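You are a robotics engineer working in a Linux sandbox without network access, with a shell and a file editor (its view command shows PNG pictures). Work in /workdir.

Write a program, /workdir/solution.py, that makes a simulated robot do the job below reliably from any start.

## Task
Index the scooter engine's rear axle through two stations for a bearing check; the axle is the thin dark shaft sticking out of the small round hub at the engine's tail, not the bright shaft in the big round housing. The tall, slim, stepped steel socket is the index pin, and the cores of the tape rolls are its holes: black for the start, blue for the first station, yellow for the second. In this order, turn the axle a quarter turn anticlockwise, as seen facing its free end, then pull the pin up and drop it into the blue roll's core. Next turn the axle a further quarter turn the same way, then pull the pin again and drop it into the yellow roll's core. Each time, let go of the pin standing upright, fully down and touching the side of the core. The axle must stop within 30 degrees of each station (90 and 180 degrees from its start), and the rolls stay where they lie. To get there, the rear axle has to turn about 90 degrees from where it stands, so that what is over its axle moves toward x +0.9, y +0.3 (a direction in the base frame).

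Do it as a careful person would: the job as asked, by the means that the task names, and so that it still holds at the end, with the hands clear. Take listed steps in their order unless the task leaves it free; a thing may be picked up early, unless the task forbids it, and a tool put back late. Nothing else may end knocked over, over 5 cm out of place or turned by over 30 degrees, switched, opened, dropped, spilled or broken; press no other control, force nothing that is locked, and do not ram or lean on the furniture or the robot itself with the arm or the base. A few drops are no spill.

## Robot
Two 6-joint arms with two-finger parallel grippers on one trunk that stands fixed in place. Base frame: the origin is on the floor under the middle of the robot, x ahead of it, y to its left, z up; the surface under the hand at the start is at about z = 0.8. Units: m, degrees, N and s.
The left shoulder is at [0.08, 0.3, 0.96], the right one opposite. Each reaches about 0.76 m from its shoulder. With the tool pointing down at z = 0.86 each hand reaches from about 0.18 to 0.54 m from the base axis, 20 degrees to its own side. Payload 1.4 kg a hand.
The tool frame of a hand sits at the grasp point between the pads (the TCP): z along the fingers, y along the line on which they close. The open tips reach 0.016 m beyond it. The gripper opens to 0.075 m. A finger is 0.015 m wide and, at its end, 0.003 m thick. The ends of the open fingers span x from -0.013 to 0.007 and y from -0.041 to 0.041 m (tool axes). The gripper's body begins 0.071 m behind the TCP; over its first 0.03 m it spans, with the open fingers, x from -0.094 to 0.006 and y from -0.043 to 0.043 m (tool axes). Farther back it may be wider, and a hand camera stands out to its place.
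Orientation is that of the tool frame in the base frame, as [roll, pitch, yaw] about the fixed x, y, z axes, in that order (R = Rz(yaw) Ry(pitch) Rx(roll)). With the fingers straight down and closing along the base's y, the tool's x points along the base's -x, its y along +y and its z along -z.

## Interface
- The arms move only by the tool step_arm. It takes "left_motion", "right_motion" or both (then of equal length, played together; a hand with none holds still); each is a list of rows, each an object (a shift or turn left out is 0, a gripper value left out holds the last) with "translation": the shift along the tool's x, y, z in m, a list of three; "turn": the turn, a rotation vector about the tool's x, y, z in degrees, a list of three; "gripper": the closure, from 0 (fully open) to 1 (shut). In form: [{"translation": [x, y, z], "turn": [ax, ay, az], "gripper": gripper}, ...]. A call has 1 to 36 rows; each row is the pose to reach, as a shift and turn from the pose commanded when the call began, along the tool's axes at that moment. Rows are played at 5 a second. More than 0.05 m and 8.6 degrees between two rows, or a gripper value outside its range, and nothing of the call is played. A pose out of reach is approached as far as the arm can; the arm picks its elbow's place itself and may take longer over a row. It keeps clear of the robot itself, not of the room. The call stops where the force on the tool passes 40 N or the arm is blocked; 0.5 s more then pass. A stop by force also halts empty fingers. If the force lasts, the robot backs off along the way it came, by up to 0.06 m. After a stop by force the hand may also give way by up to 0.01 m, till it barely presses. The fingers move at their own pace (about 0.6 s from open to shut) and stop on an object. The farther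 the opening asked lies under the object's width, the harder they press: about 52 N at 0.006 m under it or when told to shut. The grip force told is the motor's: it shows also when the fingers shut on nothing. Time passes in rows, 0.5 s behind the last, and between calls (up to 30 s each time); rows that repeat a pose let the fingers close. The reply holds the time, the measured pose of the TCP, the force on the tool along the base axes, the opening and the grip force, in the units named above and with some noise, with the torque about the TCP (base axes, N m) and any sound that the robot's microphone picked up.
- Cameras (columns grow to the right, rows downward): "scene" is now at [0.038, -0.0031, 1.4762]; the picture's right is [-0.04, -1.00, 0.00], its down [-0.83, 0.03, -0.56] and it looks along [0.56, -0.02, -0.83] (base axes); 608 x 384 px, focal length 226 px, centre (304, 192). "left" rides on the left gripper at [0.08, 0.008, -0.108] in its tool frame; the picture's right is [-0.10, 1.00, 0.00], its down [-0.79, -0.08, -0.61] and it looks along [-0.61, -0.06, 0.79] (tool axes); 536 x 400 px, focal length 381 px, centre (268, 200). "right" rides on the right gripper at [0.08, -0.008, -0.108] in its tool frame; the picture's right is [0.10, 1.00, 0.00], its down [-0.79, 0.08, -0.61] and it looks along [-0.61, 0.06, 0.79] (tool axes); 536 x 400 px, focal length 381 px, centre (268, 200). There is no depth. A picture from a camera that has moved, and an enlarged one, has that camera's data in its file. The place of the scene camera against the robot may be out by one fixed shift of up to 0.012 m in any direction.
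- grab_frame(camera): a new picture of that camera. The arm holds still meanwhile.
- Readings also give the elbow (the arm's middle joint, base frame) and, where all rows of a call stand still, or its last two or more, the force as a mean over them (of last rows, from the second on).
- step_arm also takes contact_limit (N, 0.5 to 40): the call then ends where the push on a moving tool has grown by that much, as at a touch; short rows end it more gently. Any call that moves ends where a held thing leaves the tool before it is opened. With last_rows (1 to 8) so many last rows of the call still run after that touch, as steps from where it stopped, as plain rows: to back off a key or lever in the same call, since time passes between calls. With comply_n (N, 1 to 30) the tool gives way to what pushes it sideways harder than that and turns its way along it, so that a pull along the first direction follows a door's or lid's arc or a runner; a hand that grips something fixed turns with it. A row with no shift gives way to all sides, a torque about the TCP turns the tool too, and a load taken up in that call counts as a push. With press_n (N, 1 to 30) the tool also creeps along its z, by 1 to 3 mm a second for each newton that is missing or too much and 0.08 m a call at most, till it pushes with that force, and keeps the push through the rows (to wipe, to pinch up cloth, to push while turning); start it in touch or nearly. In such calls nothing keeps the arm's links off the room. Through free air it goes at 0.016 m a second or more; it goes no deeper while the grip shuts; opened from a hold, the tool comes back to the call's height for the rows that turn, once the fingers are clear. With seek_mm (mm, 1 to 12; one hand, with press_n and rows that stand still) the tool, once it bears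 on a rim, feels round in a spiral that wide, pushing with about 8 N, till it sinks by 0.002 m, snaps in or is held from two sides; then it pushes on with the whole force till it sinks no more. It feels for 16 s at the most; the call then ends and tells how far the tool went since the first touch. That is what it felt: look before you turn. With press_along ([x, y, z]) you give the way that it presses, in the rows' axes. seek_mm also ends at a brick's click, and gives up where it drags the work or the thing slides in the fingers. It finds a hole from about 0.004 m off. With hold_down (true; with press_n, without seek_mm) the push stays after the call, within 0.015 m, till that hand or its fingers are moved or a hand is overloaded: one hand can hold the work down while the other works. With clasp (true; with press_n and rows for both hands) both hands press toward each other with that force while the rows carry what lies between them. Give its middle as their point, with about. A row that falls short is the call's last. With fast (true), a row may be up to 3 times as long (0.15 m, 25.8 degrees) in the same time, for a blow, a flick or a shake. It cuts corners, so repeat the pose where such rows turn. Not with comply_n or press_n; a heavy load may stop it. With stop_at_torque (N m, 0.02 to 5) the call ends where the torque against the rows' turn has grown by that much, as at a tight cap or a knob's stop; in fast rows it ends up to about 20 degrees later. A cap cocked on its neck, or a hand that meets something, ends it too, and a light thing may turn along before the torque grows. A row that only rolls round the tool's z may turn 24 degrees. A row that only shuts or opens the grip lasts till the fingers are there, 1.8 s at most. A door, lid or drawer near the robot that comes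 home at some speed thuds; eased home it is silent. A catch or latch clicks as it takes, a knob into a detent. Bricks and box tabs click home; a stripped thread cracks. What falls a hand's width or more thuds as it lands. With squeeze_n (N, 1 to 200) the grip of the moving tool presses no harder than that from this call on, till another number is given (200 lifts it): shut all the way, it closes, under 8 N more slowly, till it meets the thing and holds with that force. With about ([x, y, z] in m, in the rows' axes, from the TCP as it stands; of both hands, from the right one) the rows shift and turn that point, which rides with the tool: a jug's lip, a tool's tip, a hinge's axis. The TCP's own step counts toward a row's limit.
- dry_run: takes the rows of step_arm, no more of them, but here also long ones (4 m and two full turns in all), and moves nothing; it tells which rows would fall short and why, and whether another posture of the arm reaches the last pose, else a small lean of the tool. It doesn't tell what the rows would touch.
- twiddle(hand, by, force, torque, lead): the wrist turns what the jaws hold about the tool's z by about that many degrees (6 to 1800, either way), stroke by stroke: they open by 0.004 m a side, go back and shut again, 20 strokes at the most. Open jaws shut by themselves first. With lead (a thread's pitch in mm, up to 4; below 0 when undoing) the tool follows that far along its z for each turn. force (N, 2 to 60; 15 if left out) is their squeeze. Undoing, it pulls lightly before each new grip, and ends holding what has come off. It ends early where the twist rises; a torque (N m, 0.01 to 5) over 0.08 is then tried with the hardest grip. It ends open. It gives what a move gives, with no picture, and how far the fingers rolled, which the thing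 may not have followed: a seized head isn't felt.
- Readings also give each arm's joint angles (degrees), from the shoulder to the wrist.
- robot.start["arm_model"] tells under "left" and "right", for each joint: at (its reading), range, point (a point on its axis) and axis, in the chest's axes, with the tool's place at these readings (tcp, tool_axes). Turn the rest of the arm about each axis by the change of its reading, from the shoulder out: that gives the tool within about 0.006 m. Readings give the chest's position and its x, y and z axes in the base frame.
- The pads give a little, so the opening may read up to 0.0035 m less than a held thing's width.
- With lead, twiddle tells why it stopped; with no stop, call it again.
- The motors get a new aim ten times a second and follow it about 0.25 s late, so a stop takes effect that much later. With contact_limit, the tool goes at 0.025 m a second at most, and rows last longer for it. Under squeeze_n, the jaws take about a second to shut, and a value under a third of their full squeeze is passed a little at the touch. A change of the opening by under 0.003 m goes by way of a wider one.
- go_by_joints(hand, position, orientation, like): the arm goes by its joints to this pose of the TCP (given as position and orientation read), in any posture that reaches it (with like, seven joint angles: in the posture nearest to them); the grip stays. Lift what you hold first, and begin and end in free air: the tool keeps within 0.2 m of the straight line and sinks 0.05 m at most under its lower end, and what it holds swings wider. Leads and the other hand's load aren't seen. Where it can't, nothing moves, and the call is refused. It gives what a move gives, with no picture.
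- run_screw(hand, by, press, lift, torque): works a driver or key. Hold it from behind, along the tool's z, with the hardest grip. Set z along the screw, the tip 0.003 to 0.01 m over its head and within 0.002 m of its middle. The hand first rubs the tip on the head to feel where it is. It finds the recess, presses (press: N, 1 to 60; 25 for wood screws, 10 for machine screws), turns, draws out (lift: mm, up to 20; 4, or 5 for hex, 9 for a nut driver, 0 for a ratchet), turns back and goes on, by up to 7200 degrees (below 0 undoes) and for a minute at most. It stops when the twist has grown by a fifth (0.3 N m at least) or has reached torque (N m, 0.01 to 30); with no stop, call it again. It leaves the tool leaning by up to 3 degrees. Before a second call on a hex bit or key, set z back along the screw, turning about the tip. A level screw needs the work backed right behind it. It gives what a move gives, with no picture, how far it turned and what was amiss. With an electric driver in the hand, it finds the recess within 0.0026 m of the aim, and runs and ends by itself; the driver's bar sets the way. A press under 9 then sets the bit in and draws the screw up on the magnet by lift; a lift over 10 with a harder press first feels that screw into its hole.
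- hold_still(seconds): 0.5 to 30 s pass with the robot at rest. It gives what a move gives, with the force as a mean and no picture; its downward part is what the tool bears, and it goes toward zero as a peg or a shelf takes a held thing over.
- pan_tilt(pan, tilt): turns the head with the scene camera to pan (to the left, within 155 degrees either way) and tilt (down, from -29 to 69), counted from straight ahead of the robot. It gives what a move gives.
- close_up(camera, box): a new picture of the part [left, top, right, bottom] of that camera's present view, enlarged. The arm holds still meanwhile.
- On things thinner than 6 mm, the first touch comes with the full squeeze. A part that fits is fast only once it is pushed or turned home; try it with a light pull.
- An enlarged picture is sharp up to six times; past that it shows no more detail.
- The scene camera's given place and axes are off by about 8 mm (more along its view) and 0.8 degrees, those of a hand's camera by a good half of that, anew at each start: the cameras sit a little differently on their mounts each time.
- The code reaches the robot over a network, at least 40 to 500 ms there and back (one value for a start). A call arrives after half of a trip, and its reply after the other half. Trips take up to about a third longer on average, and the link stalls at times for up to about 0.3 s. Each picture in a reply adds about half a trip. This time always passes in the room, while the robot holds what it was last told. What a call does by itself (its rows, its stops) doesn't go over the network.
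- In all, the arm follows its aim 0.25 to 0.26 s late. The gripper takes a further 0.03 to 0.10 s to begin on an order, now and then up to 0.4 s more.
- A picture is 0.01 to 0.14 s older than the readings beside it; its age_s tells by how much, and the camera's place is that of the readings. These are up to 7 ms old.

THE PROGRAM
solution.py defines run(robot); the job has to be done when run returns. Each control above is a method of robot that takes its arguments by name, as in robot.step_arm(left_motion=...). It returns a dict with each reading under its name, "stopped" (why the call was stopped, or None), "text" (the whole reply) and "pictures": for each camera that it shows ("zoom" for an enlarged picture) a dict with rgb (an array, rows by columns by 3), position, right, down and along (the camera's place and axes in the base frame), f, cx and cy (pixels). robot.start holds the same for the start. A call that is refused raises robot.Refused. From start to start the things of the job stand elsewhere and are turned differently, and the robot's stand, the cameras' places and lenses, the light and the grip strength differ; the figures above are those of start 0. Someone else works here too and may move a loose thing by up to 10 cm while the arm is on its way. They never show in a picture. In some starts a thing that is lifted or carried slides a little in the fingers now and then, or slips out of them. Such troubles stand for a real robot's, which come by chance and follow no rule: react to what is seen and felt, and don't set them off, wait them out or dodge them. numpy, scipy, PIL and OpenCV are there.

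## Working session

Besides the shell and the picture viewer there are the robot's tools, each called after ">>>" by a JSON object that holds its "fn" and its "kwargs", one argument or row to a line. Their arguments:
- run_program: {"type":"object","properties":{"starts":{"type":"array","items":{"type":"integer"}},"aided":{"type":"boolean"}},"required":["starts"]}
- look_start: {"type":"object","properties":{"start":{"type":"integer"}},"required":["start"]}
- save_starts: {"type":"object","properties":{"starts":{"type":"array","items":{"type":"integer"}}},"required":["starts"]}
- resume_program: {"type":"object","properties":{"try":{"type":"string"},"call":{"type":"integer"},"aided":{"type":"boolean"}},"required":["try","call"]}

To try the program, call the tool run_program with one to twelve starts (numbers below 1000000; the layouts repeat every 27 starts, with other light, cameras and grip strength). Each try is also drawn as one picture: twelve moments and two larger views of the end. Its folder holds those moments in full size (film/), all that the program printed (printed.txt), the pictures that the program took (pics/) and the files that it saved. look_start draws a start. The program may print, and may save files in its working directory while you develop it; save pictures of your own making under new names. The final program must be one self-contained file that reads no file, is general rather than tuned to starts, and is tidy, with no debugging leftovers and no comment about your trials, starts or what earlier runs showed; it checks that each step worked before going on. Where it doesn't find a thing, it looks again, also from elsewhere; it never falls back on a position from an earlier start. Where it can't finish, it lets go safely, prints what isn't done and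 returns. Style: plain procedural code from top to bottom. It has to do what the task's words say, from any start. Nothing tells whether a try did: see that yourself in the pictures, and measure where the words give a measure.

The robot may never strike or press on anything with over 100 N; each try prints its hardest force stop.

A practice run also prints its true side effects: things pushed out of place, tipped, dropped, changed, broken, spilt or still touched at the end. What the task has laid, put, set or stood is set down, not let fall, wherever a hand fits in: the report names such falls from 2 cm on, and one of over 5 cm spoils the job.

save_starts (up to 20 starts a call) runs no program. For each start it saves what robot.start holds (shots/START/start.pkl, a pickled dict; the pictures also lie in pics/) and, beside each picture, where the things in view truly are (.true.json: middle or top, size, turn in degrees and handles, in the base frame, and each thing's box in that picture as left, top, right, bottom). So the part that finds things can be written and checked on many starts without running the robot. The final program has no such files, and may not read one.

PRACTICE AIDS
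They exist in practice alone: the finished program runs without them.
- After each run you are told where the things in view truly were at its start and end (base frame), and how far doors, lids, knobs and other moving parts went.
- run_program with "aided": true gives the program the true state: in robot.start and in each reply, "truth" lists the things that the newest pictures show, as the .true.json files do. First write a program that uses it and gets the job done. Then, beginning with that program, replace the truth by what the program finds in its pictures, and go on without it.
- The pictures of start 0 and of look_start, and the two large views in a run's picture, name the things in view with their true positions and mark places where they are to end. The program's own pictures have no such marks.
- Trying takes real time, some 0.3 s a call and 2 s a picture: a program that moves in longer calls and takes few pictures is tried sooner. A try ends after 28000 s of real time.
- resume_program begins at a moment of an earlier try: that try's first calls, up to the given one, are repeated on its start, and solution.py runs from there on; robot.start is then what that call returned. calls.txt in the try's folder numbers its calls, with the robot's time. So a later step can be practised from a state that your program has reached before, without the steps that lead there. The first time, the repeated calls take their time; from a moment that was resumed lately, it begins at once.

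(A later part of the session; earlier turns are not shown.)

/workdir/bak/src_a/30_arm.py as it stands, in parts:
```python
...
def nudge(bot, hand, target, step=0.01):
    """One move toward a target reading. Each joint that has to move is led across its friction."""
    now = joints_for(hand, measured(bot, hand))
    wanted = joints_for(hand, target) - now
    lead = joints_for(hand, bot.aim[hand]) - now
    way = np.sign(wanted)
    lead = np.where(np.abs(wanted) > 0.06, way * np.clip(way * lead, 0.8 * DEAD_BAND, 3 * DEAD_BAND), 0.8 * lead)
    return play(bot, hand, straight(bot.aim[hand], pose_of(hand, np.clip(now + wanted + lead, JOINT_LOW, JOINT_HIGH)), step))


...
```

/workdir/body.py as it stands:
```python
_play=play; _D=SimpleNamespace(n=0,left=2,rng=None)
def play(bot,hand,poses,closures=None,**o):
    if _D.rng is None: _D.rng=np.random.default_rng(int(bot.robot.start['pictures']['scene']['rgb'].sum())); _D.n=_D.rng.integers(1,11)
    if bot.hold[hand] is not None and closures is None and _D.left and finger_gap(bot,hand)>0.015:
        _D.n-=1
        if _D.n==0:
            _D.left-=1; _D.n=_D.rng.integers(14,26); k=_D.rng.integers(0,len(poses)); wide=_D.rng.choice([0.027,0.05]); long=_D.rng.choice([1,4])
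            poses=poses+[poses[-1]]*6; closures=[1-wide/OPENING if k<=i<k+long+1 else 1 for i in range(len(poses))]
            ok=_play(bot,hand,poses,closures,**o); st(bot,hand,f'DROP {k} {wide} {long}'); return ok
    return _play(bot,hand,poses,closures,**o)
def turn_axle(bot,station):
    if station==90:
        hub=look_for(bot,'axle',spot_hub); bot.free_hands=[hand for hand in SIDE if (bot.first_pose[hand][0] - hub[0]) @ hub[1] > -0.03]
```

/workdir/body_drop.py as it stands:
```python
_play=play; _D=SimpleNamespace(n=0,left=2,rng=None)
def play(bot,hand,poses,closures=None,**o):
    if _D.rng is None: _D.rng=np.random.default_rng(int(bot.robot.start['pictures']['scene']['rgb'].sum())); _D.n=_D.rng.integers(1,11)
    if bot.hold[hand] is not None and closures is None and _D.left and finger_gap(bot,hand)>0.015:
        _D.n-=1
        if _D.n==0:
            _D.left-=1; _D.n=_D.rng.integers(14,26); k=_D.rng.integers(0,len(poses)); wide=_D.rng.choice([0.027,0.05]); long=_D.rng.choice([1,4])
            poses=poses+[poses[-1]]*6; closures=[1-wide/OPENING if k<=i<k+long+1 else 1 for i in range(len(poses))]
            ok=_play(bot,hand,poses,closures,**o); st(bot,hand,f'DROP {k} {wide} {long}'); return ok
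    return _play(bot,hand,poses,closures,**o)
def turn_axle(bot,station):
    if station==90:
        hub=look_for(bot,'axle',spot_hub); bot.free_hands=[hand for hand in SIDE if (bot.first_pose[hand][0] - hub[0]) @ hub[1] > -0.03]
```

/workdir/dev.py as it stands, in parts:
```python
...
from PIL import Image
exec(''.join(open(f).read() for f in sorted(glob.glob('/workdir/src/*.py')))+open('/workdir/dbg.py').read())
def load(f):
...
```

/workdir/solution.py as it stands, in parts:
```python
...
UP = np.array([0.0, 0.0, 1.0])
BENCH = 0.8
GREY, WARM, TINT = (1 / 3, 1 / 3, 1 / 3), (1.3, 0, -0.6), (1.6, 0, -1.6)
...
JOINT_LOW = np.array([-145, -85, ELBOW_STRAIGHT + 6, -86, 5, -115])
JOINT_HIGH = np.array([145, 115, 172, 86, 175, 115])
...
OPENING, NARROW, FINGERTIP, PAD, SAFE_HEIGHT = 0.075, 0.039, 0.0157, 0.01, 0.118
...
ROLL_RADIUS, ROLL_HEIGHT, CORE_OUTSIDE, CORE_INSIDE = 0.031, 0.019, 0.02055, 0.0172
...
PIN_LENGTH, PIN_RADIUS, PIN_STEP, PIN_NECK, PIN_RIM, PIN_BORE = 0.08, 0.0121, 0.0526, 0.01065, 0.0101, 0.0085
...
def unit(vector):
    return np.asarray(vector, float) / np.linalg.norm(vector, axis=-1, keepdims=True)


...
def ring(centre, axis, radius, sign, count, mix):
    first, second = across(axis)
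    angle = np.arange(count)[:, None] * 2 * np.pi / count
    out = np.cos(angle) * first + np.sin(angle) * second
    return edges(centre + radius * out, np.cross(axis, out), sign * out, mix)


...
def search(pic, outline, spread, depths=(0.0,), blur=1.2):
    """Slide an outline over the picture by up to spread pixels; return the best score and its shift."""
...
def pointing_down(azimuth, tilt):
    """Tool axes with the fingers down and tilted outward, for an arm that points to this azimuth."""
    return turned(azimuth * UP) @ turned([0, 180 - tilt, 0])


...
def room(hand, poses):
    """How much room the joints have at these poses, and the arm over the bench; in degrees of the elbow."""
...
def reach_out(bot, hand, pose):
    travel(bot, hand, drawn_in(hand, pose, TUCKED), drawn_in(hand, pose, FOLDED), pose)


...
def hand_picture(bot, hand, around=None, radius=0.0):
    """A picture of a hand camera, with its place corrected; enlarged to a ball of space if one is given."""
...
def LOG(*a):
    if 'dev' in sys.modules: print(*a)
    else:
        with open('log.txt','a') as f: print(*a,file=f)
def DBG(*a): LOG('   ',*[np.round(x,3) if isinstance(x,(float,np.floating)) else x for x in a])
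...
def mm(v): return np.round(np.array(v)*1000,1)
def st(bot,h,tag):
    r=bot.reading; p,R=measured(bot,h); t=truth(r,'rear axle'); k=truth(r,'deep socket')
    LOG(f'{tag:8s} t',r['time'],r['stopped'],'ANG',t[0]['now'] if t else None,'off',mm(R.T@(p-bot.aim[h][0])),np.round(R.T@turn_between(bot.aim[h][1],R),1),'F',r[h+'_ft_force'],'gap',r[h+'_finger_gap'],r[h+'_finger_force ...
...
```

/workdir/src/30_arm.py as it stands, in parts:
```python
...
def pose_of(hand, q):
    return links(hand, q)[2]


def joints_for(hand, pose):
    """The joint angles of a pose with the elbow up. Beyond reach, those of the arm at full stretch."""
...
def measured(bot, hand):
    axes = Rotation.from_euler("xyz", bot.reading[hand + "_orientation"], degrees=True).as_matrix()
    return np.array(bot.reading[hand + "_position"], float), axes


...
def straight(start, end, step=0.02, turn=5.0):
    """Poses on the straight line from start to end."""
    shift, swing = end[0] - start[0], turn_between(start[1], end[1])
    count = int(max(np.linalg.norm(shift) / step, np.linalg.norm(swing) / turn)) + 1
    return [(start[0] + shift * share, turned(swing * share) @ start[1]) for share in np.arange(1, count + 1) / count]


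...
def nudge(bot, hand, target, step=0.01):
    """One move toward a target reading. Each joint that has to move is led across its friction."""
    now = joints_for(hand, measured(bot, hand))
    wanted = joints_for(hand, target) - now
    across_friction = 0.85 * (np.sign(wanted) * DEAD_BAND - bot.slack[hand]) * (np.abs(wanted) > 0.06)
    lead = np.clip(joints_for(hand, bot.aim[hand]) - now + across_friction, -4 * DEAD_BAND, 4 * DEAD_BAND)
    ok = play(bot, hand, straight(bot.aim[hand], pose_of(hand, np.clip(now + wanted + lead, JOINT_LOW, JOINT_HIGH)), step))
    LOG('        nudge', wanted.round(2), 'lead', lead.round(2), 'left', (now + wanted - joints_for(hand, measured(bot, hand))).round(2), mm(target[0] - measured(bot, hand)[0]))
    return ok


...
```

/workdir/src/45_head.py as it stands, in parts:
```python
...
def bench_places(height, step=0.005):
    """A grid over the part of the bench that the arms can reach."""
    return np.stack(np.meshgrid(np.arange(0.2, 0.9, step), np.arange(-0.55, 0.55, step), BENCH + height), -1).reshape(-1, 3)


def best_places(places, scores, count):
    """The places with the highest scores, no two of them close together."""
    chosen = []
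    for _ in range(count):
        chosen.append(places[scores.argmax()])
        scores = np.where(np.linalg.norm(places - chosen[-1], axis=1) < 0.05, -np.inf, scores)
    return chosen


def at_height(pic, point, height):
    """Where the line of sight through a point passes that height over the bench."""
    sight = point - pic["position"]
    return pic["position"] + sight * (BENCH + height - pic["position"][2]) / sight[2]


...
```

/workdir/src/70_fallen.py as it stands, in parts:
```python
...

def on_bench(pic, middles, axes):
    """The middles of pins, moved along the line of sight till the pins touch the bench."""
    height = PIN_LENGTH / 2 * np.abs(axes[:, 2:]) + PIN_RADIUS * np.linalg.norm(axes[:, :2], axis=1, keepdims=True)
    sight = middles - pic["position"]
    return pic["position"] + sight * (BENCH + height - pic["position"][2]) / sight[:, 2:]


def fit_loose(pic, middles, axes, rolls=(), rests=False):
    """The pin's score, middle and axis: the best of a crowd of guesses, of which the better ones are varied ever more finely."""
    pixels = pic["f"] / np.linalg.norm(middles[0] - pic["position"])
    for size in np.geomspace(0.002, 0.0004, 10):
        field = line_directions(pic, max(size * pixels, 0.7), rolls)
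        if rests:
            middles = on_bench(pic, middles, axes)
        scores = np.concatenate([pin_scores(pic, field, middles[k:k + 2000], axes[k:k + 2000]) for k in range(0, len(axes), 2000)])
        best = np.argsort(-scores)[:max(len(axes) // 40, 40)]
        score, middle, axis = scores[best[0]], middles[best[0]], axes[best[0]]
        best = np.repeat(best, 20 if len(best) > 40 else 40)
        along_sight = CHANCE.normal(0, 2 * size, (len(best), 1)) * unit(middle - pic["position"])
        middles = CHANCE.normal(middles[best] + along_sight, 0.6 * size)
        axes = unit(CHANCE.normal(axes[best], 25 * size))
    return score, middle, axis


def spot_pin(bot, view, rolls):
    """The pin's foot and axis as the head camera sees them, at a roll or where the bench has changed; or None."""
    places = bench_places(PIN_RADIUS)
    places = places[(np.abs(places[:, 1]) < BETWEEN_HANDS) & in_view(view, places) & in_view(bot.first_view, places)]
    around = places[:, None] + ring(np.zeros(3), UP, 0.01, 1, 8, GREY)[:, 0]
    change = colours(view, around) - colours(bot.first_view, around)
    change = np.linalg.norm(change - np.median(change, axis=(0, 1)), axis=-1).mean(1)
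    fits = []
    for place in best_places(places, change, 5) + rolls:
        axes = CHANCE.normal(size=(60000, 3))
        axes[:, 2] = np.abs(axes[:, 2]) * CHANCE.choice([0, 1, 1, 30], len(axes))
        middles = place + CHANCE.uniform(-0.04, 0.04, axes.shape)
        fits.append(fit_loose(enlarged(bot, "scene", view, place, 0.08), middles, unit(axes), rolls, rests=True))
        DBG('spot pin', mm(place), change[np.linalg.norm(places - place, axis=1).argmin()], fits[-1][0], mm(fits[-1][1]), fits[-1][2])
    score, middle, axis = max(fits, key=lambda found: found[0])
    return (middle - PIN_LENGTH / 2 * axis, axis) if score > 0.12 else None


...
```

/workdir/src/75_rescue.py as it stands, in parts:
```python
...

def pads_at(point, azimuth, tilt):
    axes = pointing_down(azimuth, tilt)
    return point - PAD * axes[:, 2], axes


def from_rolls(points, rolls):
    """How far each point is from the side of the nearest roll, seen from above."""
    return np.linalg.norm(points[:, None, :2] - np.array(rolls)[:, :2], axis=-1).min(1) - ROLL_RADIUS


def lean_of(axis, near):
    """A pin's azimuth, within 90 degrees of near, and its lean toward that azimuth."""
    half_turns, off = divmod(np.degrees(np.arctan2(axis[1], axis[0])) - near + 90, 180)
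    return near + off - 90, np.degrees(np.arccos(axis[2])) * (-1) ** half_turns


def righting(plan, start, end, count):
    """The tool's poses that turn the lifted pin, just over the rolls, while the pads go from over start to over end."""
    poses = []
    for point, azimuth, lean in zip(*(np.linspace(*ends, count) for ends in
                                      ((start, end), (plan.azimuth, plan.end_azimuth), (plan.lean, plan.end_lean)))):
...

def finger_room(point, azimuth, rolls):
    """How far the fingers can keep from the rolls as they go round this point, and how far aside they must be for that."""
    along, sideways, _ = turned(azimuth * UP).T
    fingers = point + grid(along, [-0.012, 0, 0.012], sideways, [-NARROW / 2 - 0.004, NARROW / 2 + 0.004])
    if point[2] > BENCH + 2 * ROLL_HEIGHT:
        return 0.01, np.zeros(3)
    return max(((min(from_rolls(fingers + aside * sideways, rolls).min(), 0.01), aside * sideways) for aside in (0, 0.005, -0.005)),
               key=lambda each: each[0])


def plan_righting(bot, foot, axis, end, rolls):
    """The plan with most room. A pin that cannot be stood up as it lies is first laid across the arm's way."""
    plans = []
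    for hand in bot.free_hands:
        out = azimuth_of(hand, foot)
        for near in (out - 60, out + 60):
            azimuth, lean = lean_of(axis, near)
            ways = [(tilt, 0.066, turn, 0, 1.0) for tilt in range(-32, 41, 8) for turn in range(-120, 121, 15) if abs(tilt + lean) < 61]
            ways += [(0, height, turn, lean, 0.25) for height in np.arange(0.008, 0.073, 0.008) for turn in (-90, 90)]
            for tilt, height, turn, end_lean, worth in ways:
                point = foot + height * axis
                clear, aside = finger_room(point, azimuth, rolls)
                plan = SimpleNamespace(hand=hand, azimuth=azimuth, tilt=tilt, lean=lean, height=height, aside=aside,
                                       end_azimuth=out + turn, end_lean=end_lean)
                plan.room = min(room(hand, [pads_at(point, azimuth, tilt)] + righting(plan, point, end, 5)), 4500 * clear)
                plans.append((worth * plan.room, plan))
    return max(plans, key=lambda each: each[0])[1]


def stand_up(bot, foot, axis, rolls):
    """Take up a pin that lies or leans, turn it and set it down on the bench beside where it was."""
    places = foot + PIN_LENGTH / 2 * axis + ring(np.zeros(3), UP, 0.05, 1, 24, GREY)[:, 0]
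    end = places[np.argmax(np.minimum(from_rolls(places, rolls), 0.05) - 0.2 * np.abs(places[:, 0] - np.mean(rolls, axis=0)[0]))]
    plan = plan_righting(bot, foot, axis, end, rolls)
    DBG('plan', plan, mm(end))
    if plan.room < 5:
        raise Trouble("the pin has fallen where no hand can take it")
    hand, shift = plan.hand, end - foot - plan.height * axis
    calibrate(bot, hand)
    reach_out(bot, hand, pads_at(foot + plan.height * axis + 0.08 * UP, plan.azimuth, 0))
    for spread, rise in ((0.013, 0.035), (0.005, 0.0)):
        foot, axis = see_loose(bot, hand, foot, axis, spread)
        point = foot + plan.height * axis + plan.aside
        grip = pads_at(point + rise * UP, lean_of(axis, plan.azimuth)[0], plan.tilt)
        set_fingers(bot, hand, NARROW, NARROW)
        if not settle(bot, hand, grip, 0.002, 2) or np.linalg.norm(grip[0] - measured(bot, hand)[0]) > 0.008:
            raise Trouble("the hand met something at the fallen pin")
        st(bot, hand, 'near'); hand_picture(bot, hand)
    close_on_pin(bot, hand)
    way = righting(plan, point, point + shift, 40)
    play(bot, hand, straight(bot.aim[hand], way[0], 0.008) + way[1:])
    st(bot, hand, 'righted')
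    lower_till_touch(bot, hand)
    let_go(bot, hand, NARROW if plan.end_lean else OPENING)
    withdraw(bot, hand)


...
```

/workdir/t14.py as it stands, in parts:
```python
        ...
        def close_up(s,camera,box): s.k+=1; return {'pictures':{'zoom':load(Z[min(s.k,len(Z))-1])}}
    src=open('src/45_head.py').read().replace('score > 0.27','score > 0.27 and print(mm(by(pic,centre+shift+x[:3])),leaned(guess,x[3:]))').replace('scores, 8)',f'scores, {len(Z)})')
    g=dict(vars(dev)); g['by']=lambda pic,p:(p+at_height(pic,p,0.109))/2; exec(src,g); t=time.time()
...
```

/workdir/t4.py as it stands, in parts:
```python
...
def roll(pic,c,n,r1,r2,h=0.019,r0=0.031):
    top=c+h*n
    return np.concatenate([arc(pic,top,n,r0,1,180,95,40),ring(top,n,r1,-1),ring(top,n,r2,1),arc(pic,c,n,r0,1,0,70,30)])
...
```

```bash
cd /workdir && mkdir -p bak/src_e && cp src/*.py bak/src_e/ && python3 - <<'EOF'
import re
def sub(f,a,b):
    s=open(f).read(); assert s.count(a)==1,(f,a,s.count(a)); open(f,'w').write(s.replace(a,b))
f='src/70_fallen.py'
sub(f,'''def on_bench(pic, middles, axes):
    """The middles of pins, moved along the line of sight till the pins touch the bench."""
    height = PIN_LENGTH / 2 * np.abs(axes[:, 2:]) + PIN_RADIUS * np.linalg.norm(axes[:, :2], axis=1, keepdims=True)
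    sight = middles - pic["position"]
    return pic["position"] + sight * (BENCH + height - pic["position"][2]) / sight[:, 2:]


def fit_loose(pic, middles, axes, rolls=(), rests=False):
''','''def from_rolls(points, rolls):
    """How far each point is from the side of the nearest roll, seen from above."""
    return np.linalg.norm(points[:, None, :2] - np.array(rolls)[:, :2], axis=-1).min(1) - ROLL_RADIUS


def at_rest(pic, middles, axes, rolls):
    """The middles of pins, moved along the line of sight till the pins touch the bench or lie flat on a roll."""
    height = PIN_LENGTH / 2 * np.abs(axes[:, 2:]) + PIN_RADIUS * np.linalg.norm(axes[:, :2], axis=1, keepdims=True)
    on_roll = at_height(pic, middles, height + ROLL_HEIGHT)
    lies_on_roll = (from_rolls(on_roll, rolls) < 0) & (np.abs(axes[:, 2]) < 0.15)
    return np.where(lies_on_roll[:, None], on_roll, at_height(pic, middles, height))


def fit_loose(pic, middles, axes, rolls=()):
''')
sub(f,'''        if rests:
            middles = on_bench(pic, middles, axes)
''','''        if rolls:
            middles = at_rest(pic, middles, axes, rolls)
''')
sub(f,'''    for place in best_places(places, change, 5) + rolls:
''','''    for place in best_places(places, change, min(5, (change > 0.4).sum()), 0.4) + rolls:
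''')
sub(f,"unit(axes), rolls, rests=True))","unit(axes), rolls))")
sub(f,"best_places(places, change, min(5, (change > 0.4).sum()), 0.4)","best_places(places, change, 5, 0.4)")
f='src/45_head.py'
sub(f,'''def best_places(places, scores, count):
    """The places with the highest scores, no two of them close together."""
    chosen = []
    for _ in range(count):
''','''def best_places(places, scores, count, least=-np.inf):
    """The places with the highest scores, no two of them close together."""
    chosen = []
    while len(chosen) < count and scores.max() > least:
''')
sub(f,'''(BENCH + height - pic["position"][2]) / sight[2]''','''(BENCH + height - pic["position"][2]) / sight[..., 2:]''')
f='src/75_rescue.py'
sub(f,'''def pads_at(point, azimuth, tilt):
    axes = pointing_down(azimuth, tilt)
    return point - PAD * axes[:, 2], axes


def from_rolls(points, rolls):
    """How far each point is from the side of the nearest roll, seen from above."""
    return np.linalg.norm(points[:, None, :2] - np.array(rolls)[:, :2], axis=-1).min(1) - ROLL_RADIUS
''','''def pads_at(point, azimuth, tilt, back=0.0):
    """The tool's pose with its pads round a point, or so far back from that."""
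    axes = pointing_down(azimuth, tilt)
    return point - (PAD + back) * axes[:, 2], axes
''')
sub(f,'''def finger_room(point, azimuth, rolls):''','''def finger_room(point, azimuth, tilt, rolls):''')
sub(f,'''    if point[2] > BENCH + 2 * ROLL_HEIGHT:
''','''    if point[2] > BENCH + ROLL_HEIGHT + 0.011 + 0.0002 * abs(tilt):
''')
sub(f,'''(0, height, turn, lean, 0.25) for height''','''(0, height, turn, lean, 0.25 - 4 * abs(height - PIN_LENGTH / 2)) for height''')
sub(f,'finger_room(point, azimuth, rolls)\n','finger_room(point, azimuth, tilt, rolls)\n')
sub(f,'''                plan.room = min(room(hand, [pads_at(point, azimuth, tilt)] + righting(plan, point, end, 5)), 4500 * clear)
''','''                poses = [pads_at(point, azimuth, tilt, back) for back in (0, 0.08)] + righting(plan, point, end, 5)
                plan.room = min(room(hand, poses), 4500 * clear)
''')
sub(f,'''    places = foot + PIN_LENGTH / 2 * axis + ring(np.zeros(3), UP, 0.05, 1, 24, GREY)[:, 0]
    end = places[np.argmax(np.minimum(from_rolls(places, rolls), 0.05) - 0.2 * np.abs(places[:, 0] - np.mean(rolls, axis=0)[0]))]
''','''    places = bench_places(0.0)
    detour = np.linalg.norm(places - foot, axis=1) + 2 * np.abs(places[:, 0] - np.mean(rolls, axis=0)[0])
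    end = places[np.argmax(np.minimum(from_rolls(places, rolls), 0.05) - 0.1 * detour)]
''')
sub(f,'''    reach_out(bot, hand, pads_at(foot + plan.height * axis + 0.08 * UP, plan.azimuth, 0))
    for spread, rise in ((0.013, 0.035), (0.005, 0.0)):''','''    reach_out(bot, hand, pads_at(foot + plan.height * axis, plan.azimuth, plan.tilt, 0.08))
    for spread, back in ((0.013, 0.035), (0.005, 0.0)):''')
sub(f,"pads_at(point + rise * UP, lean_of(axis, plan.azimuth)[0], plan.tilt)","pads_at(point, lean_of(axis, plan.azimuth)[0], plan.tilt, back)")
sub(f,"        st(bot, hand, 'near'); hand_picture(bot, hand)\n","        st(bot, hand, 'near')\n")
f='src/30_arm.py'
sub(f,'''    ok = play(bot, hand, straight(bot.aim[hand], pose_of(hand, np.clip(now + wanted + lead, JOINT_LOW, JOINT_HIGH)), step))
    LOG('        nudge', wanted.round(2), 'lead', lead.round(2), 'left', (now + wanted - joints_for(hand, measured(bot, hand))).round(2), mm(target[0] - measured(bot, hand)[0]))
    return ok
''','''    return play(bot, hand, straight(bot.aim[hand], pose_of(hand, np.clip(now + wanted + lead, JOINT_LOW, JOINT_HIGH)), step))
''')
EOF
cat > strip.py <<'EOF'
import glob,re,ast
out=''
for f in sorted(glob.glob('/workdir/src/*.py')):
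    out+=''.join(l for l in open(f) if not re.match(r'\s*(DBG|LOG|st|report)\(',l))
out=re.sub(r'\n{4,}','\n\n\n',out).rstrip('\n')+'\n'
ast.parse(out)
assert not re.search(r'\b(DBG|LOG|report|mm|truth)\b|\bst\(',out), re.findall(r'.*\b(?:DBG|LOG|report|mm|truth)\b.*',out)
open('/workdir/solution.py','w').write(out); print(out.count('\n'),'lines')
EOF
python3 strip.py; cp solution.py clean.py; cp body_drop.py body.py; ./build.sh; cat dev.py | head -40; cat runs/030_start121/calls.txt | sed -n '95,130p' | cut -c1-120
```

```text
1297 lines
import glob, pickle, os, sys, json, time
from PIL import Image
exec(''.join(open(f).read() for f in sorted(glob.glob('/workdir/src/*.py')))+open('/workdir/dbg.py').read())
def load(f):
    f=f[:-4] if f.endswith('.png') else f
    p=json.load(open(f+'.json')); p={k:(np.array(v) if isinstance(v,list) else v) for k,v in p.items()}
    p['rgb']=np.array(Image.open(f+'.png').convert('RGB')); return p
def draw(p,curves,k=2,gamma=0.8):
    im=cv2.resize((255*(p['rgb']/255.)**gamma).astype(np.uint8),None,fx=k,fy=k,interpolation=cv2.INTER_CUBIC)
    for j,C in enumerate(curves):
        C=np.array(C); C=C[:,0] if C.ndim==3 else C
        for u,v in (project(p,C) if C.shape[-1]==3 else C): cv2.circle(im,(int(u*k),int(v*k)),1,[(0,255,0),(255,0,255),(0,255,255)][j%3],-1)
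    return im
def sheet(ims,n,out='my/a.png'):
    h=max(i.shape[0] for i in ims); w=max(i.shape[1] for i in ims); M=np.zeros((h*((len(ims)+n-1)//n),w*n,3),np.uint8)
    for k,i in enumerate(ims): M[(k//n)*h:(k//n)*h+i.shape[0],(k%n)*w:(k%n)*w+i.shape[1]]=i
    Image.fromarray(M).save(out)
Ss=sorted(int(x) for x in os.listdir('/workdir/shots') if os.path.exists(f'/workdir/shots/{x}/start.pkl'))
def shot(s): return pickle.load(open(f'/workdir/shots/{s}/start.pkl','rb'))
def crop(pic,c,curves=(),r=0.058,size=330,gamma=0.7):
    u,v=project(pic,c)*2; w=2*r*pic['f']/np.linalg.norm(c-pic['position']); k=size/(2*w)
    return cv2.warpAffine(draw(pic,list(curves),2,gamma),np.float32([[k,0,k*(w-u)],[0,k,k*(w-v)]]),(size,size),flags=cv2.INTER_AREA)
95 95.9 s step_arm
96 97.1 s step_arm
97 98.4 s step_arm
98 103.6 s step_arm
99 103.7 s grab_frame
100 104.6 s close_up
101 104.8 s close_up
102 104.9 s close_up
103 105.0 s close_up
104 105.1 s close_up
105 105.3 s grab_frame
106 106.4 s close_up
107 106.6 s grab_frame
108 107.5 s close_up
109 107.6 s grab_frame
110 107.9 s close_up
111 111.2 s close_up
112 115.0 s close_up
113 118.6 s close_up
114 122.3 s close_up
115 125.7 s close_up
116 129.0 s close_up
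117 132.3 s close_up
118 140.1 s step_arm
119 140.2 s close_up
120 143.9 s step_arm
121 146.4 s step_arm
122 147.5 s step_arm
123 147.5 s grab_frame
124 147.6 s close_up
125 151.1 s step_arm
126 152.7 s step_arm
127 153.8 s step_arm
128 156.2 s step_arm
129 157.8 s step_arm
130 161.8 s step_arm
```

>>> {"fn": "run_program", "kwargs": {
  "starts": [119,120,121,114,115,116],
  "aided": true
}}

```text
start 119: the program ran to its end; ended at 586 s after 330 calls; force stops 0; side effects: none; picture: runs/031_start119/film.png
truly, at the start (base frame, m): rear axle middle [0.708, -0.087, 0.909], turned to 0.0 degrees (shut 0.0, open 360.0); deep socket middle [0.4, 0.25, 0.84], turned -90.0 degrees; insulating tape middle [0.362, 0.097, 0.809], turned 116.0 degrees; insulating tape middle [0.36, -0.008, 0.809], turned -27.0 degrees; lighter flint wheel middle [0.276, -0.437, 0.865], turned to -0.0 degrees (shut 0.0, open 360.0); lighter gas key middle [0.271, -0.439, 0.859], slid to -0.0 (shut 0.0, open 0.003); lighter middle [0.279, -0.437, 0.834], turned -165.0 degrees; engine spark plug middle [0.354, -0.296, 1.173], turned to 0.0 degrees (shut 0.0, open 360.0); insulating tape middle [0.4, 0.25, 0.809], turned -90.0 degrees; clear box lid middle [0.331, -0.603, 0.854], turned to 69.0 degrees (shut 0.0, open 170.0); centre stand middle [0.362, -0.256, 0.905], turned to -0.0 degrees (shut 85.0, open 0.0); ratchet middle [0.388, -0.522, 0.811], turned 129.0 degrees; crankcase bolt middle [0.406, -0.233, 1.082], turned -161.0 degrees; clear plastic box middle [0.313, -0.62, 0.811], turned 132.0 degrees; ratchet socket middle [0.447, -0.565, 0.811], turned to 0.0 degrees (shut 0.0, open 360.0); crankcase bolt middle [0.452, -0.207, 1.145], turned -161.0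 degrees
truly, at the end (base frame, m): rear axle middle [0.708, -0.087, 0.909], turned to 0.0 degrees (shut 0.0, open 360.0); deep socket middle [0.368, -0.003, 0.84], turned 36.0 degrees; insulating tape middle [0.356, 0.138, 0.809], turned 113.0 degrees; insulating tape middle [0.364, -0.007, 0.809], turned -28.0 degrees; lighter flint wheel middle [0.276, -0.437, 0.865], turned to -0.0 degrees (shut 0.0, open 360.0); lighter gas key middle [0.271, -0.439, 0.859], slid to -0.0 (shut 0.0, open 0.003); lighter middle [0.279, -0.437, 0.834], turned -165.0 degrees; centre stand middle [0.362, -0.256, 0.905], turned to -0.0 degrees (shut 85.0, open 0.0); engine spark plug middle [0.354, -0.296, 1.173], turned to 0.0 degrees (shut 0.0, open 360.0); crankcase bolt middle [0.406, -0.233, 1.082], turned -161.0 degrees; insulating tape middle [0.402, 0.269, 0.809], turned -85.0 degrees; clear box lid middle [0.331, -0.603, 0.854], turned to 69.0 degrees (shut 0.0, open 170.0); ratchet middle [0.388, -0.522, 0.811], turned 129.0 degrees; crankcase bolt middle [0.452, -0.207, 1.145], turned -161.0 degrees; crankshaft middle [0.464, -0.178, 1.063], turned to 0.0 degrees (shut 0.0, open 360.0); clear plastic box middle [0.313, -0.62, 0.811], turned 132.0 degrees
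truly, parts that move: rear axle turns from 0 (shut) to 360 (open) degrees: 0 at the start, 0 to 0 on the way, 0 at the end; lighter flint wheel turns from 0 (shut) to 360 (open) degrees: -0 at the start, -0 to -0 on the way, -0 at the end; lighter gas key slides from 0 (shut) to 3 (open) mm: -0 at the start, -0 to -0 on the way, -0 at the end; engine spark plug turns from 0 (shut) to 360 (open) degrees: 0 at the start, 0 to 0 on the way, 0 at the end; clear box lid turns from 0 (shut) to 170 (open) degrees: 69 at the start, 69 to 69 on the way, 69 at the end; centre stand turns from 85 (shut) to 0 (open) degrees: -0 at the start, -0 to -0 on the way, -0 at the end; ratchet socket turns from 0 (shut) to 360 (open) degrees: 0 at the start, 0 to 0 on the way, 0 at the end; crankshaft turns from 0 (shut) to 360 (open) degrees: 0 at the start, 0 to 0 on the way, 0 at the end
Trouble: the pin has slipped out of the fingers
Trouble: the hand met something at the fallen pin
Trouble: the hand met something at the fallen pin
Trouble: the hand met something at the fallen pin
Done.

start 120: the program ran to its end; ended at 165 s after 100 calls; force stops 0; side effects: none; picture: runs/031_start120/film.png
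truly, at the start (base frame, m): rear axle middle [0.708, -0.137, 0.909], turned to 0.0 degrees (shut 0.0, open 360.0); deep socket middle [0.4, 0.2, 0.84], turned -90.0 degrees; insulating tape middle [0.426, 0.087, 0.809], turned -120.0 degrees; insulating tape middle [0.384, -0.023, 0.809], turned -77.0 degrees; lighter flint wheel middle [0.276, -0.487, 0.865], turned to -0.0 degrees (shut 0.0, open 360.0); lighter gas key middle [0.271, -0.489, 0.859], slid to -0.0 (shut 0.0, open 0.003); engine spark plug middle [0.354, -0.346, 1.173], turned to 0.0 degrees (shut 0.0, open 360.0); lighter middle [0.279, -0.487, 0.834], turned -165.0 degrees; centre stand middle [0.362, -0.306, 0.905], turned to -0.0 degrees (shut 85.0, open 0.0); crankcase bolt middle [0.406, -0.283, 1.082], turned -161.0 degrees; insulating tape middle [0.4, 0.2, 0.809], turned -90.0 degrees; clear box lid middle [0.331, -0.653, 0.854], turned to 69.0 degrees (shut 0.0, open 170.0); ratchet middle [0.388, -0.572, 0.811], turned 129.0 degrees; crankcase bolt middle [0.452, -0.257, 1.145], turned -161.0 degrees; crankshaft middle [0.464, -0.228, 1.063], turned to 0.0 degrees (shut 0.0, open 360.0); clear plastic box middle [0.313, -0.67, 0.811], turned 132.0 degrees
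truly, at the end (base frame, m): rear axle middle [0.708, -0.137, 0.909], turned to 0.0 degrees (shut 0.0, open 360.0); deep socket middle [0.387, -0.02, 0.84], turned -131.0 degrees; insulating tape middle [0.425, 0.092, 0.809], turned -117.0 degrees; insulating tape middle [0.383, -0.024, 0.809], turned -76.0 degrees; centre stand middle [0.362, -0.306, 0.905], turned to -0.0 degrees (shut 85.0, open 0.0); lighter flint wheel middle [0.276, -0.487, 0.865], turned to -0.0 degrees (shut 0.0, open 360.0); lighter gas key middle [0.271, -0.489, 0.859], slid to -0.0 (shut 0.0, open 0.003); engine spark plug middle [0.354, -0.346, 1.173], turned to 0.0 degrees (shut 0.0, open 360.0); lighter middle [0.279, -0.487, 0.834], turned -165.0 degrees; crankcase bolt middle [0.406, -0.283, 1.082], turned -161.0 degrees; crankshaft middle [0.464, -0.228, 1.063], turned to 0.0 degrees (shut 0.0, open 360.0); crankcase bolt middle [0.452, -0.257, 1.145], turned -161.0 degrees; insulating tape middle [0.397, 0.201, 0.809], turned -89.0 degrees; long string of old sealant middle [0.454, -0.303, 0.802]; short string of old sealant middle [0.461, -0.298, 0.802]; crankcase bolt middle [0.505, -0.241, 1.102], turned -161.0 degrees
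truly, parts that move: rear axle turns from 0 (shut) to 360 (open) degrees: 0 at the start, 0 to 0 on the way, 0 at the end; lighter flint wheel turns from 0 (shut) to 360 (open) degrees: -0 at the start, -0 to -0 on the way, -0 at the end; lighter gas key slides from 0 (shut) to 3 (open) mm: -0 at the start, -0 to -0 on the way, -0 at the end; engine spark plug turns from 0 (shut) to 360 (open) degrees: 0 at the start, 0 to 0 on the way, 0 at the end; centre stand turns from 85 (shut) to 0 (open) degrees: -0 at the start, -0 to -0 on the way, -0 at the end; clear box lid turns from 0 (shut) to 170 (open) degrees: 69 at the start, 69 to 69 on the way, 69 at the end; crankshaft turns from 0 (shut) to 360 (open) degrees: 0 at the start, 0 to 0 on the way, 0 at the end; pliers handle turns from -3 (shut) to 28 (open) degrees: -0 at the start, -0 to -0 on the way, -0 at the end
Done.

start 121: the program ran to its end; ended at 201 s after 178 calls; force stops 0; side effects: none; picture: runs/031_start121/film.png
truly, at the start (base frame, m): rear axle middle [0.708, -0.137, 0.909], turned to 0.0 degrees (shut 0.0, open 360.0); deep socket middle [0.4, 0.2, 0.84], turned -90.0 degrees; insulating tape middle [0.425, 0.047, 0.809], turned -84.0 degrees; insulating tape middle [0.346, -0.043, 0.809], turned -8.0 degrees; lighter flint wheel middle [0.276, -0.487, 0.865], turned to -0.0 degrees (shut 0.0, open 360.0); lighter gas key middle [0.271, -0.489, 0.859], slid to -0.0 (shut 0.0, open 0.003); lighter middle [0.279, -0.487, 0.834], turned -165.0 degrees; engine spark plug middle [0.354, -0.346, 1.173], turned to 0.0 degrees (shut 0.0, open 360.0); centre stand middle [0.362, -0.306, 0.905], turned to -0.0 degrees (shut 85.0, open 0.0); crankcase bolt middle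 [0.406, -0.283, 1.082], turned -161.0 degrees; insulating tape middle [0.4, 0.2, 0.809], turned -90.0 degrees; clear box lid middle [0.331, -0.653, 0.854], turned to 69.0 degrees (shut 0.0, open 170.0); ratchet middle [0.388, -0.572, 0.811], turned 129.0 degrees; crankcase bolt middle [0.452, -0.257, 1.145], turned -161.0 degrees; clear plastic box middle [0.313, -0.67, 0.811], turned 132.0 degrees; crankshaft middle [0.464, -0.228, 1.063], turned to 0.0 degrees (shut 0.0, open 360.0)
truly, at the end (base frame, m): rear axle middle [0.708, -0.137, 0.909], turned to 0.0 degrees (shut 0.0, open 360.0); deep socket middle [0.35, -0.04, 0.84], turned -133.0 degrees; insulating tape middle [0.424, 0.052, 0.809], turned -83.0 degrees; insulating tape middle [0.346, -0.043, 0.809], turned -8.0 degrees; lighter flint wheel middle [0.276, -0.487, 0.865], turned to -0.0 degrees (shut 0.0, open 360.0); lighter gas key middle [0.271, -0.489, 0.859], slid to -0.0 (shut 0.0, open 0.003); centre stand middle [0.362, -0.306, 0.905], turned to -0.0 degrees (shut 85.0, open 0.0); lighter middle [0.279, -0.487, 0.834], turned -165.0 degrees; engine spark plug middle [0.354, -0.346, 1.173], turned to 0.0 degrees (shut 0.0, open 360.0); crankshaft middle [0.464, -0.228, 1.063], turned to 0.0 degrees (shut 0.0, open 360.0); insulating tape middle [0.399, 0.2, 0.809], turned -90.0 degrees; long string of old sealant middle [0.454, -0.303, 0.802]; ratchet middle [0.388, -0.572, 0.811], turned 129.0 degrees; short string of old sealant middle [0.461, -0.298, 0.802]; crankcase bolt middle [0.485, -0.282, 1.182], turned -161.0 degrees; clear box lid middle [0.331, -0.653, 0.854], turned to 69.0 degrees (shut 0.0, open 170.0)
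truly, parts that move: rear axle turns from 0 (shut) to 360 (open) degrees: 0 at the start, 0 to 0 on the way, 0 at the end; lighter flint wheel turns from 0 (shut) to 360 (open) degrees: -0 at the start, -0 to -0 on the way, -0 at the end; lighter gas key slides from 0 (shut) to 3 (open) mm: -0 at the start, -0 to -0 on the way, -0 at the end; engine spark plug turns from 0 (shut) to 360 (open) degrees: 0 at the start, 0 to 0 on the way, 0 at the end; centre stand turns from 85 (shut) to 0 (open) degrees: -0 at the start, -0 to -0 on the way, -0 at the end; clear box lid turns from 0 (shut) to 170 (open) degrees: 69 at the start, 69 to 69 on the way, 69 at the end; crankshaft turns from 0 (shut) to 360 (open) degrees: 0 at the start, 0 to 0 on the way, 0 at the end; ratchet reversing lever turns from -25 (shut) to 25 (open) degrees: 25 at the start, 25 to 25 on the way, 25 at the end
Trouble: the pin has slid too far in the fingers
Done.

start 114: the program ran to its end; ended at 316 s after 181 calls; force stops 0; side effects: none; picture: runs/031_start114/film.png
truly, at the start (base frame, m): rear axle middle [0.708, -0.237, 0.909], turned to 0.0 degrees (shut 0.0, open 360.0); deep socket middle [0.4, 0.1, 0.84], turned -90.0 degrees; insulating tape middle [0.424, -0.008, 0.809], turned 52.0 degrees; insulating tape middle [0.286, -0.144, 0.809], turned -137.0 degrees; grey hose middle [0.534, -0.158, 0.844]; centre stand middle [0.362, -0.406, 0.905], turned to -0.0 degrees (shut 85.0, open 0.0); gearbox cover middle [0.547, 0.389, 0.807], turned -86.0 degrees; long string of old sealant middle [0.454, -0.403, 0.802]; insulating tape middle [0.4, 0.1, 0.809], turned -90.0 degrees; grease brush middle [0.58, 0.19, 0.808], turned 2.0 degrees; water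 pump pliers middle [0.581, -0.384, 0.809], turned -90.0 degrees; piston middle [0.62, 0.24, 0.823], turned -70.0 degrees; pliers handle middle [0.578, -0.368, 0.81], turned to -0.0 degrees (shut -3.0, open 28.0); battery pack latch middle [0.545, 0.5, 0.831], turned to -0.0 degrees (shut 0.0, open 14.0); carburettor float bowl middle [0.65, 0.32, 0.813], turned -78.0 degrees; crankcase bolt middle [0.505, -0.341, 1.102], turned -161.0 degrees
truly, at the end (base frame, m): rear axle middle [0.708, -0.237, 0.909], turned to 0.0 degrees (shut 0.0, open 360.0); deep socket middle [0.189, -0.118, 0.058], turned -125.0 degrees; insulating tape middle [0.426, -0.006, 0.809], turned 52.0 degrees; insulating tape middle [0.286, -0.144, 0.809], turned -137.0 degrees; centre stand middle [0.362, -0.406, 0.905], turned to -0.0 degrees (shut 85.0, open 0.0); crankcase bolt middle [0.406, -0.383, 1.082], turned -161.0 degrees; engine spark plug middle [0.354, -0.446, 1.173], turned to 0.0 degrees (shut 0.0, open 360.0); lighter flint wheel middle [0.276, -0.587, 0.865], turned to -0.0 degrees (shut 0.0, open 360.0); lighter gas key middle [0.271, -0.589, 0.859], slid to -0.0 (shut 0.0, open 0.003); crankshaft middle [0.464, -0.328, 1.063], turned to 0.0 degrees (shut 0.0, open 360.0); crankcase bolt middle [0.452, -0.357, 1.145], turned -161.0 degrees; lighter middle [0.279, -0.587, 0.834], turned -165.0 degrees; crankcase bolt middle [0.505, -0.341, 1.102], turned -161.0 degrees; long string of old sealant middle [0.454, -0.403, 0.802]; crankcase bolt middle [0.485, -0.382, 1.182], turned -161.0 degrees; short string of old sealant middle [0.461, -0.398, 0.802]
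truly, parts that move: rear axle turns from 0 (shut) to 360 (open) degrees: 0 at the start, 0 to 0 on the way, 0 at the end; centre stand turns from 85 (shut) to 0 (open) degrees: -0 at the start, -0 to -0 on the way, -0 at the end; pliers handle turns from -3 (shut) to 28 (open) degrees: -0 at the start, -0 to -0 on the way, -0 at the end; battery pack latch turns from 0 (shut) to 14 (open) degrees: -0 at the start, -0 to -0 on the way, -0 at the end; engine spark plug turns from 0 (shut) to 360 (open) degrees: 0 at the start, 0 to 0 on the way, 0 at the end; crankshaft turns from 0 (shut) to 360 (open) degrees: 0 at the start, 0 to 0 on the way, 0 at the end; lighter flint wheel turns from 0 (shut) to 360 (open) degrees: -0 at the start, -0 to -0 on the way, -0 at the end; lighter gas key slides from 0 (shut) to 3 (open) mm: -0 at the start, -0 to -0 on the way, -0 at the end
Trouble: the pin has slid too far in the fingers
Trouble: the pin has slipped out of the fingers
Trouble: the pin has fallen where no hand can take it
Trouble: the pin has fallen where no hand can take it
Trouble: the pin has fallen where no hand can take it
Trouble: the pin has fallen where no hand can take it
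Not done: moving the pin to the yellow roll

start 115: the program ran to its end; ended at 392 s after 261 calls; force stops 0; side effects: none; picture: runs/031_start115/film.png
truly, at the start (base frame, m): rear axle middle [0.708, -0.137, 0.909], turned to 0.0 degrees (shut 0.0, open 360.0); deep socket middle [0.4, 0.2, 0.84], turned -90.0 degrees; insulating tape middle [0.362, 0.073, 0.809], turned 34.0 degrees; insulating tape middle [0.304, -0.049, 0.809], turned -174.0 degrees; lighter flint wheel middle [0.276, -0.487, 0.865], turned to -0.0 degrees (shut 0.0, open 360.0); lighter gas key middle [0.271, -0.489, 0.859], slid to -0.0 (shut 0.0, open 0.003); lighter middle [0.279, -0.487, 0.834], turned -165.0 degrees; engine spark plug middle [0.354, -0.346, 1.173], turned to 0.0 degrees (shut 0.0, open 360.0); centre stand middle [0.362, -0.306, 0.905], turned to -0.0 degrees (shut 85.0, open 0.0); crankcase bolt middle [0.406, -0.283, 1.082], turned -161.0 degrees; insulating tape middle [0.4, 0.2, 0.809], turned -90.0 degrees; clear box lid middle [0.331, -0.653, 0.854], turned to 69.0 degrees (shut 0.0, open 170.0); ratchet middle [0.388, -0.572, 0.811], turned 129.0 degrees; crankcase bolt middle [0.452, -0.257, 1.145], turned -161.0 degrees; clear plastic box middle [0.313, -0.67, 0.811], turned 132.0 degrees; crankshaft middle [0.464, -0.228, 1.063], turned to 0.0 degrees (shut 0.0, open 360.0)
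truly, at the end (base frame, m): rear axle middle [0.708, -0.137, 0.909], turned to 0.0 degrees (shut 0.0, open 360.0); deep socket middle [0.31, -0.048, 0.84], turned 55.0 degrees; insulating tape middle [0.362, 0.074, 0.809], turned 34.0 degrees; insulating tape middle [0.305, -0.049, 0.809], turned -175.0 degrees; lighter flint wheel middle [0.276, -0.487, 0.865], turned to -0.0 degrees (shut 0.0, open 360.0); lighter gas key middle [0.271, -0.489, 0.859], slid to -0.0 (shut 0.0, open 0.003); centre stand middle [0.362, -0.306, 0.905], turned to -0.0 degrees (shut 85.0, open 0.0); engine spark plug middle [0.354, -0.346, 1.173], turned to 0.0 degrees (shut 0.0, open 360.0); lighter middle [0.279, -0.487, 0.834], turned -165.0 degrees; crankcase bolt middle [0.406, -0.283, 1.082], turned -161.0 degrees; crankshaft middle [0.464, -0.228, 1.063], turned to 0.0 degrees (shut 0.0, open 360.0); crankcase bolt middle [0.452, -0.257, 1.145], turned -161.0 degrees; insulating tape middle [0.385, 0.203, 0.809], turned -90.0 degrees; long string of old sealant middle [0.454, -0.303, 0.802]; ratchet middle [0.388, -0.572, 0.811], turned 129.0 degrees; short string of old sealant middle [0.461, -0.298, 0.802]
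truly, parts that move: rear axle turns from 0 (shut) to 360 (open) degrees: 0 at the start, 0 to 0 on the way, 0 at the end; lighter flint wheel turns from 0 (shut) to 360 (open) degrees: -0 at the start, -0 to -0 on the way, -0 at the end; lighter gas key slides from 0 (shut) to 3 (open) mm: -0 at the start, -0 to -0 on the way, -0 at the end; engine spark plug turns from 0 (shut) to 360 (open) degrees: 0 at the start, 0 to 0 on the way, 0 at the end; centre stand turns from 85 (shut) to 0 (open) degrees: -0 at the start, -0 to -0 on the way, -0 at the end; clear box lid turns from 0 (shut) to 170 (open) degrees: 69 at the start, 69 to 69 on the way, 69 at the end; crankshaft turns from 0 (shut) to 360 (open) degrees: 0 at the start, 0 to 0 on the way, 0 at the end; ratchet reversing lever turns from -25 (shut) to 25 (open) degrees: 25 at the start, 25 to 25 on the way, 25 at the end
Trouble: the pin has slipped out of the fingers
Trouble: the pin has slipped out of the fingers
Done.

start 116: the program ran to its end; ended at 228 s after 119 calls; force stops 0; side effects: none; picture: runs/031_start116/film.png
truly, at the start (base frame, m): rear axle middle [0.708, -0.237, 0.909], turned to 0.0 degrees (shut 0.0, open 360.0); deep socket middle [0.4, 0.1, 0.84], turned -90.0 degrees; insulating tape middle [0.435, -0.093, 0.809], turned -5.0 degrees; insulating tape middle [0.28, -0.102, 0.809], turned -128.0 degrees; grey hose middle [0.534, -0.158, 0.844]; centre stand middle [0.362, -0.406, 0.905], turned to -0.0 degrees (shut 85.0, open 0.0); gearbox cover middle [0.547, 0.389, 0.807], turned -86.0 degrees; short string of old sealant middle [0.461, -0.398, 0.802]; long string of old sealant middle [0.454, -0.403, 0.802]; insulating tape middle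 [0.4, 0.1, 0.809], turned -90.0 degrees; grease brush middle [0.58, 0.19, 0.808], turned 2.0 degrees; water pump pliers middle [0.581, -0.384, 0.809], turned -90.0 degrees; piston middle [0.62, 0.24, 0.823], turned -70.0 degrees; pliers handle middle [0.578, -0.368, 0.81], turned to -0.0 degrees (shut -3.0, open 28.0); battery pack latch middle [0.545, 0.5, 0.831], turned to -0.0 degrees (shut 0.0, open 14.0); carburettor float bowl middle [0.65, 0.32, 0.813], turned -78.0 degrees
truly, at the end (base frame, m): rear axle middle [0.708, -0.237, 0.909], turned to 0.0 degrees (shut 0.0, open 360.0); deep socket middle [0.48, 0.046, 0.812], turned -141.0 degrees; insulating tape middle [0.435, -0.094, 0.809], turned -5.0 degrees; insulating tape middle [0.28, -0.102, 0.809], turned -128.0 degrees; centre stand middle [0.362, -0.406, 0.905], turned to -0.0 degrees (shut 85.0, open 0.0); crankcase bolt middle [0.406, -0.383, 1.082], turned -161.0 degrees; engine spark plug middle [0.354, -0.446, 1.173], turned to 0.0 degrees (shut 0.0, open 360.0); lighter flint wheel middle [0.276, -0.587, 0.865], turned to -0.0 degrees (shut 0.0, open 360.0); lighter gas key middle [0.271, -0.589, 0.859], slid to -0.0 (shut 0.0, open 0.003); crankshaft middle [0.464, -0.328, 1.063], turned to 0.0 degrees (shut 0.0, open 360.0); crankcase bolt middle [0.452, -0.357, 1.145], turned -161.0 degrees; lighter middle [0.279, -0.587, 0.834], turned -165.0 degrees; crankcase bolt middle [0.505, -0.341, 1.102], turned -161.0 degrees; crankcase bolt middle [0.489, -0.346, 1.154], turned -161.0 degrees; long string of old sealant middle [0.454, -0.403, 0.802]; crankcase bolt middle [0.485, -0.382, 1.182], turned -161.0 degrees
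truly, parts that move: rear axle turns from 0 (shut) to 360 (open) degrees: 0 at the start, 0 to 0 on the way, 0 at the end; centre stand turns from 85 (shut) to 0 (open) degrees: -0 at the start, -0 to -0 on the way, -0 at the end; pliers handle turns from -3 (shut) to 28 (open) degrees: -0 at the start, -0 to -0 on the way, -0 at the end; battery pack latch turns from 0 (shut) to 14 (open) degrees: -0 at the start, -0 to -0 on the way, -0 at the end; engine spark plug turns from 0 (shut) to 360 (open) degrees: 0 at the start, 0 to 0 on the way, 0 at the end; crankshaft turns from 0 (shut) to 360 (open) degrees: 0 at the start, 0 to 0 on the way, 0 at the end; ultrasonic cleaner start button slides from 0 (shut) to 3 (open) mm: -0 at the start, -0 to -0 on the way, -0 at the end; lighter flint wheel turns from 0 (shut) to 360 (open) degrees: -0 at the start, -0 to -0 on the way, -0 at the end
Trouble: the pin has slipped out of the fingers
Trouble: the pin has fallen where no hand can take it
Trouble: the pin has fallen where no hand can take it
Trouble: the pin has fallen where no hand can take it
Trouble: the pin has fallen where no hand can take it
Not done: moving the pin to the blue roll, turning the axle to the second station, moving the pin to the yellow roll
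```

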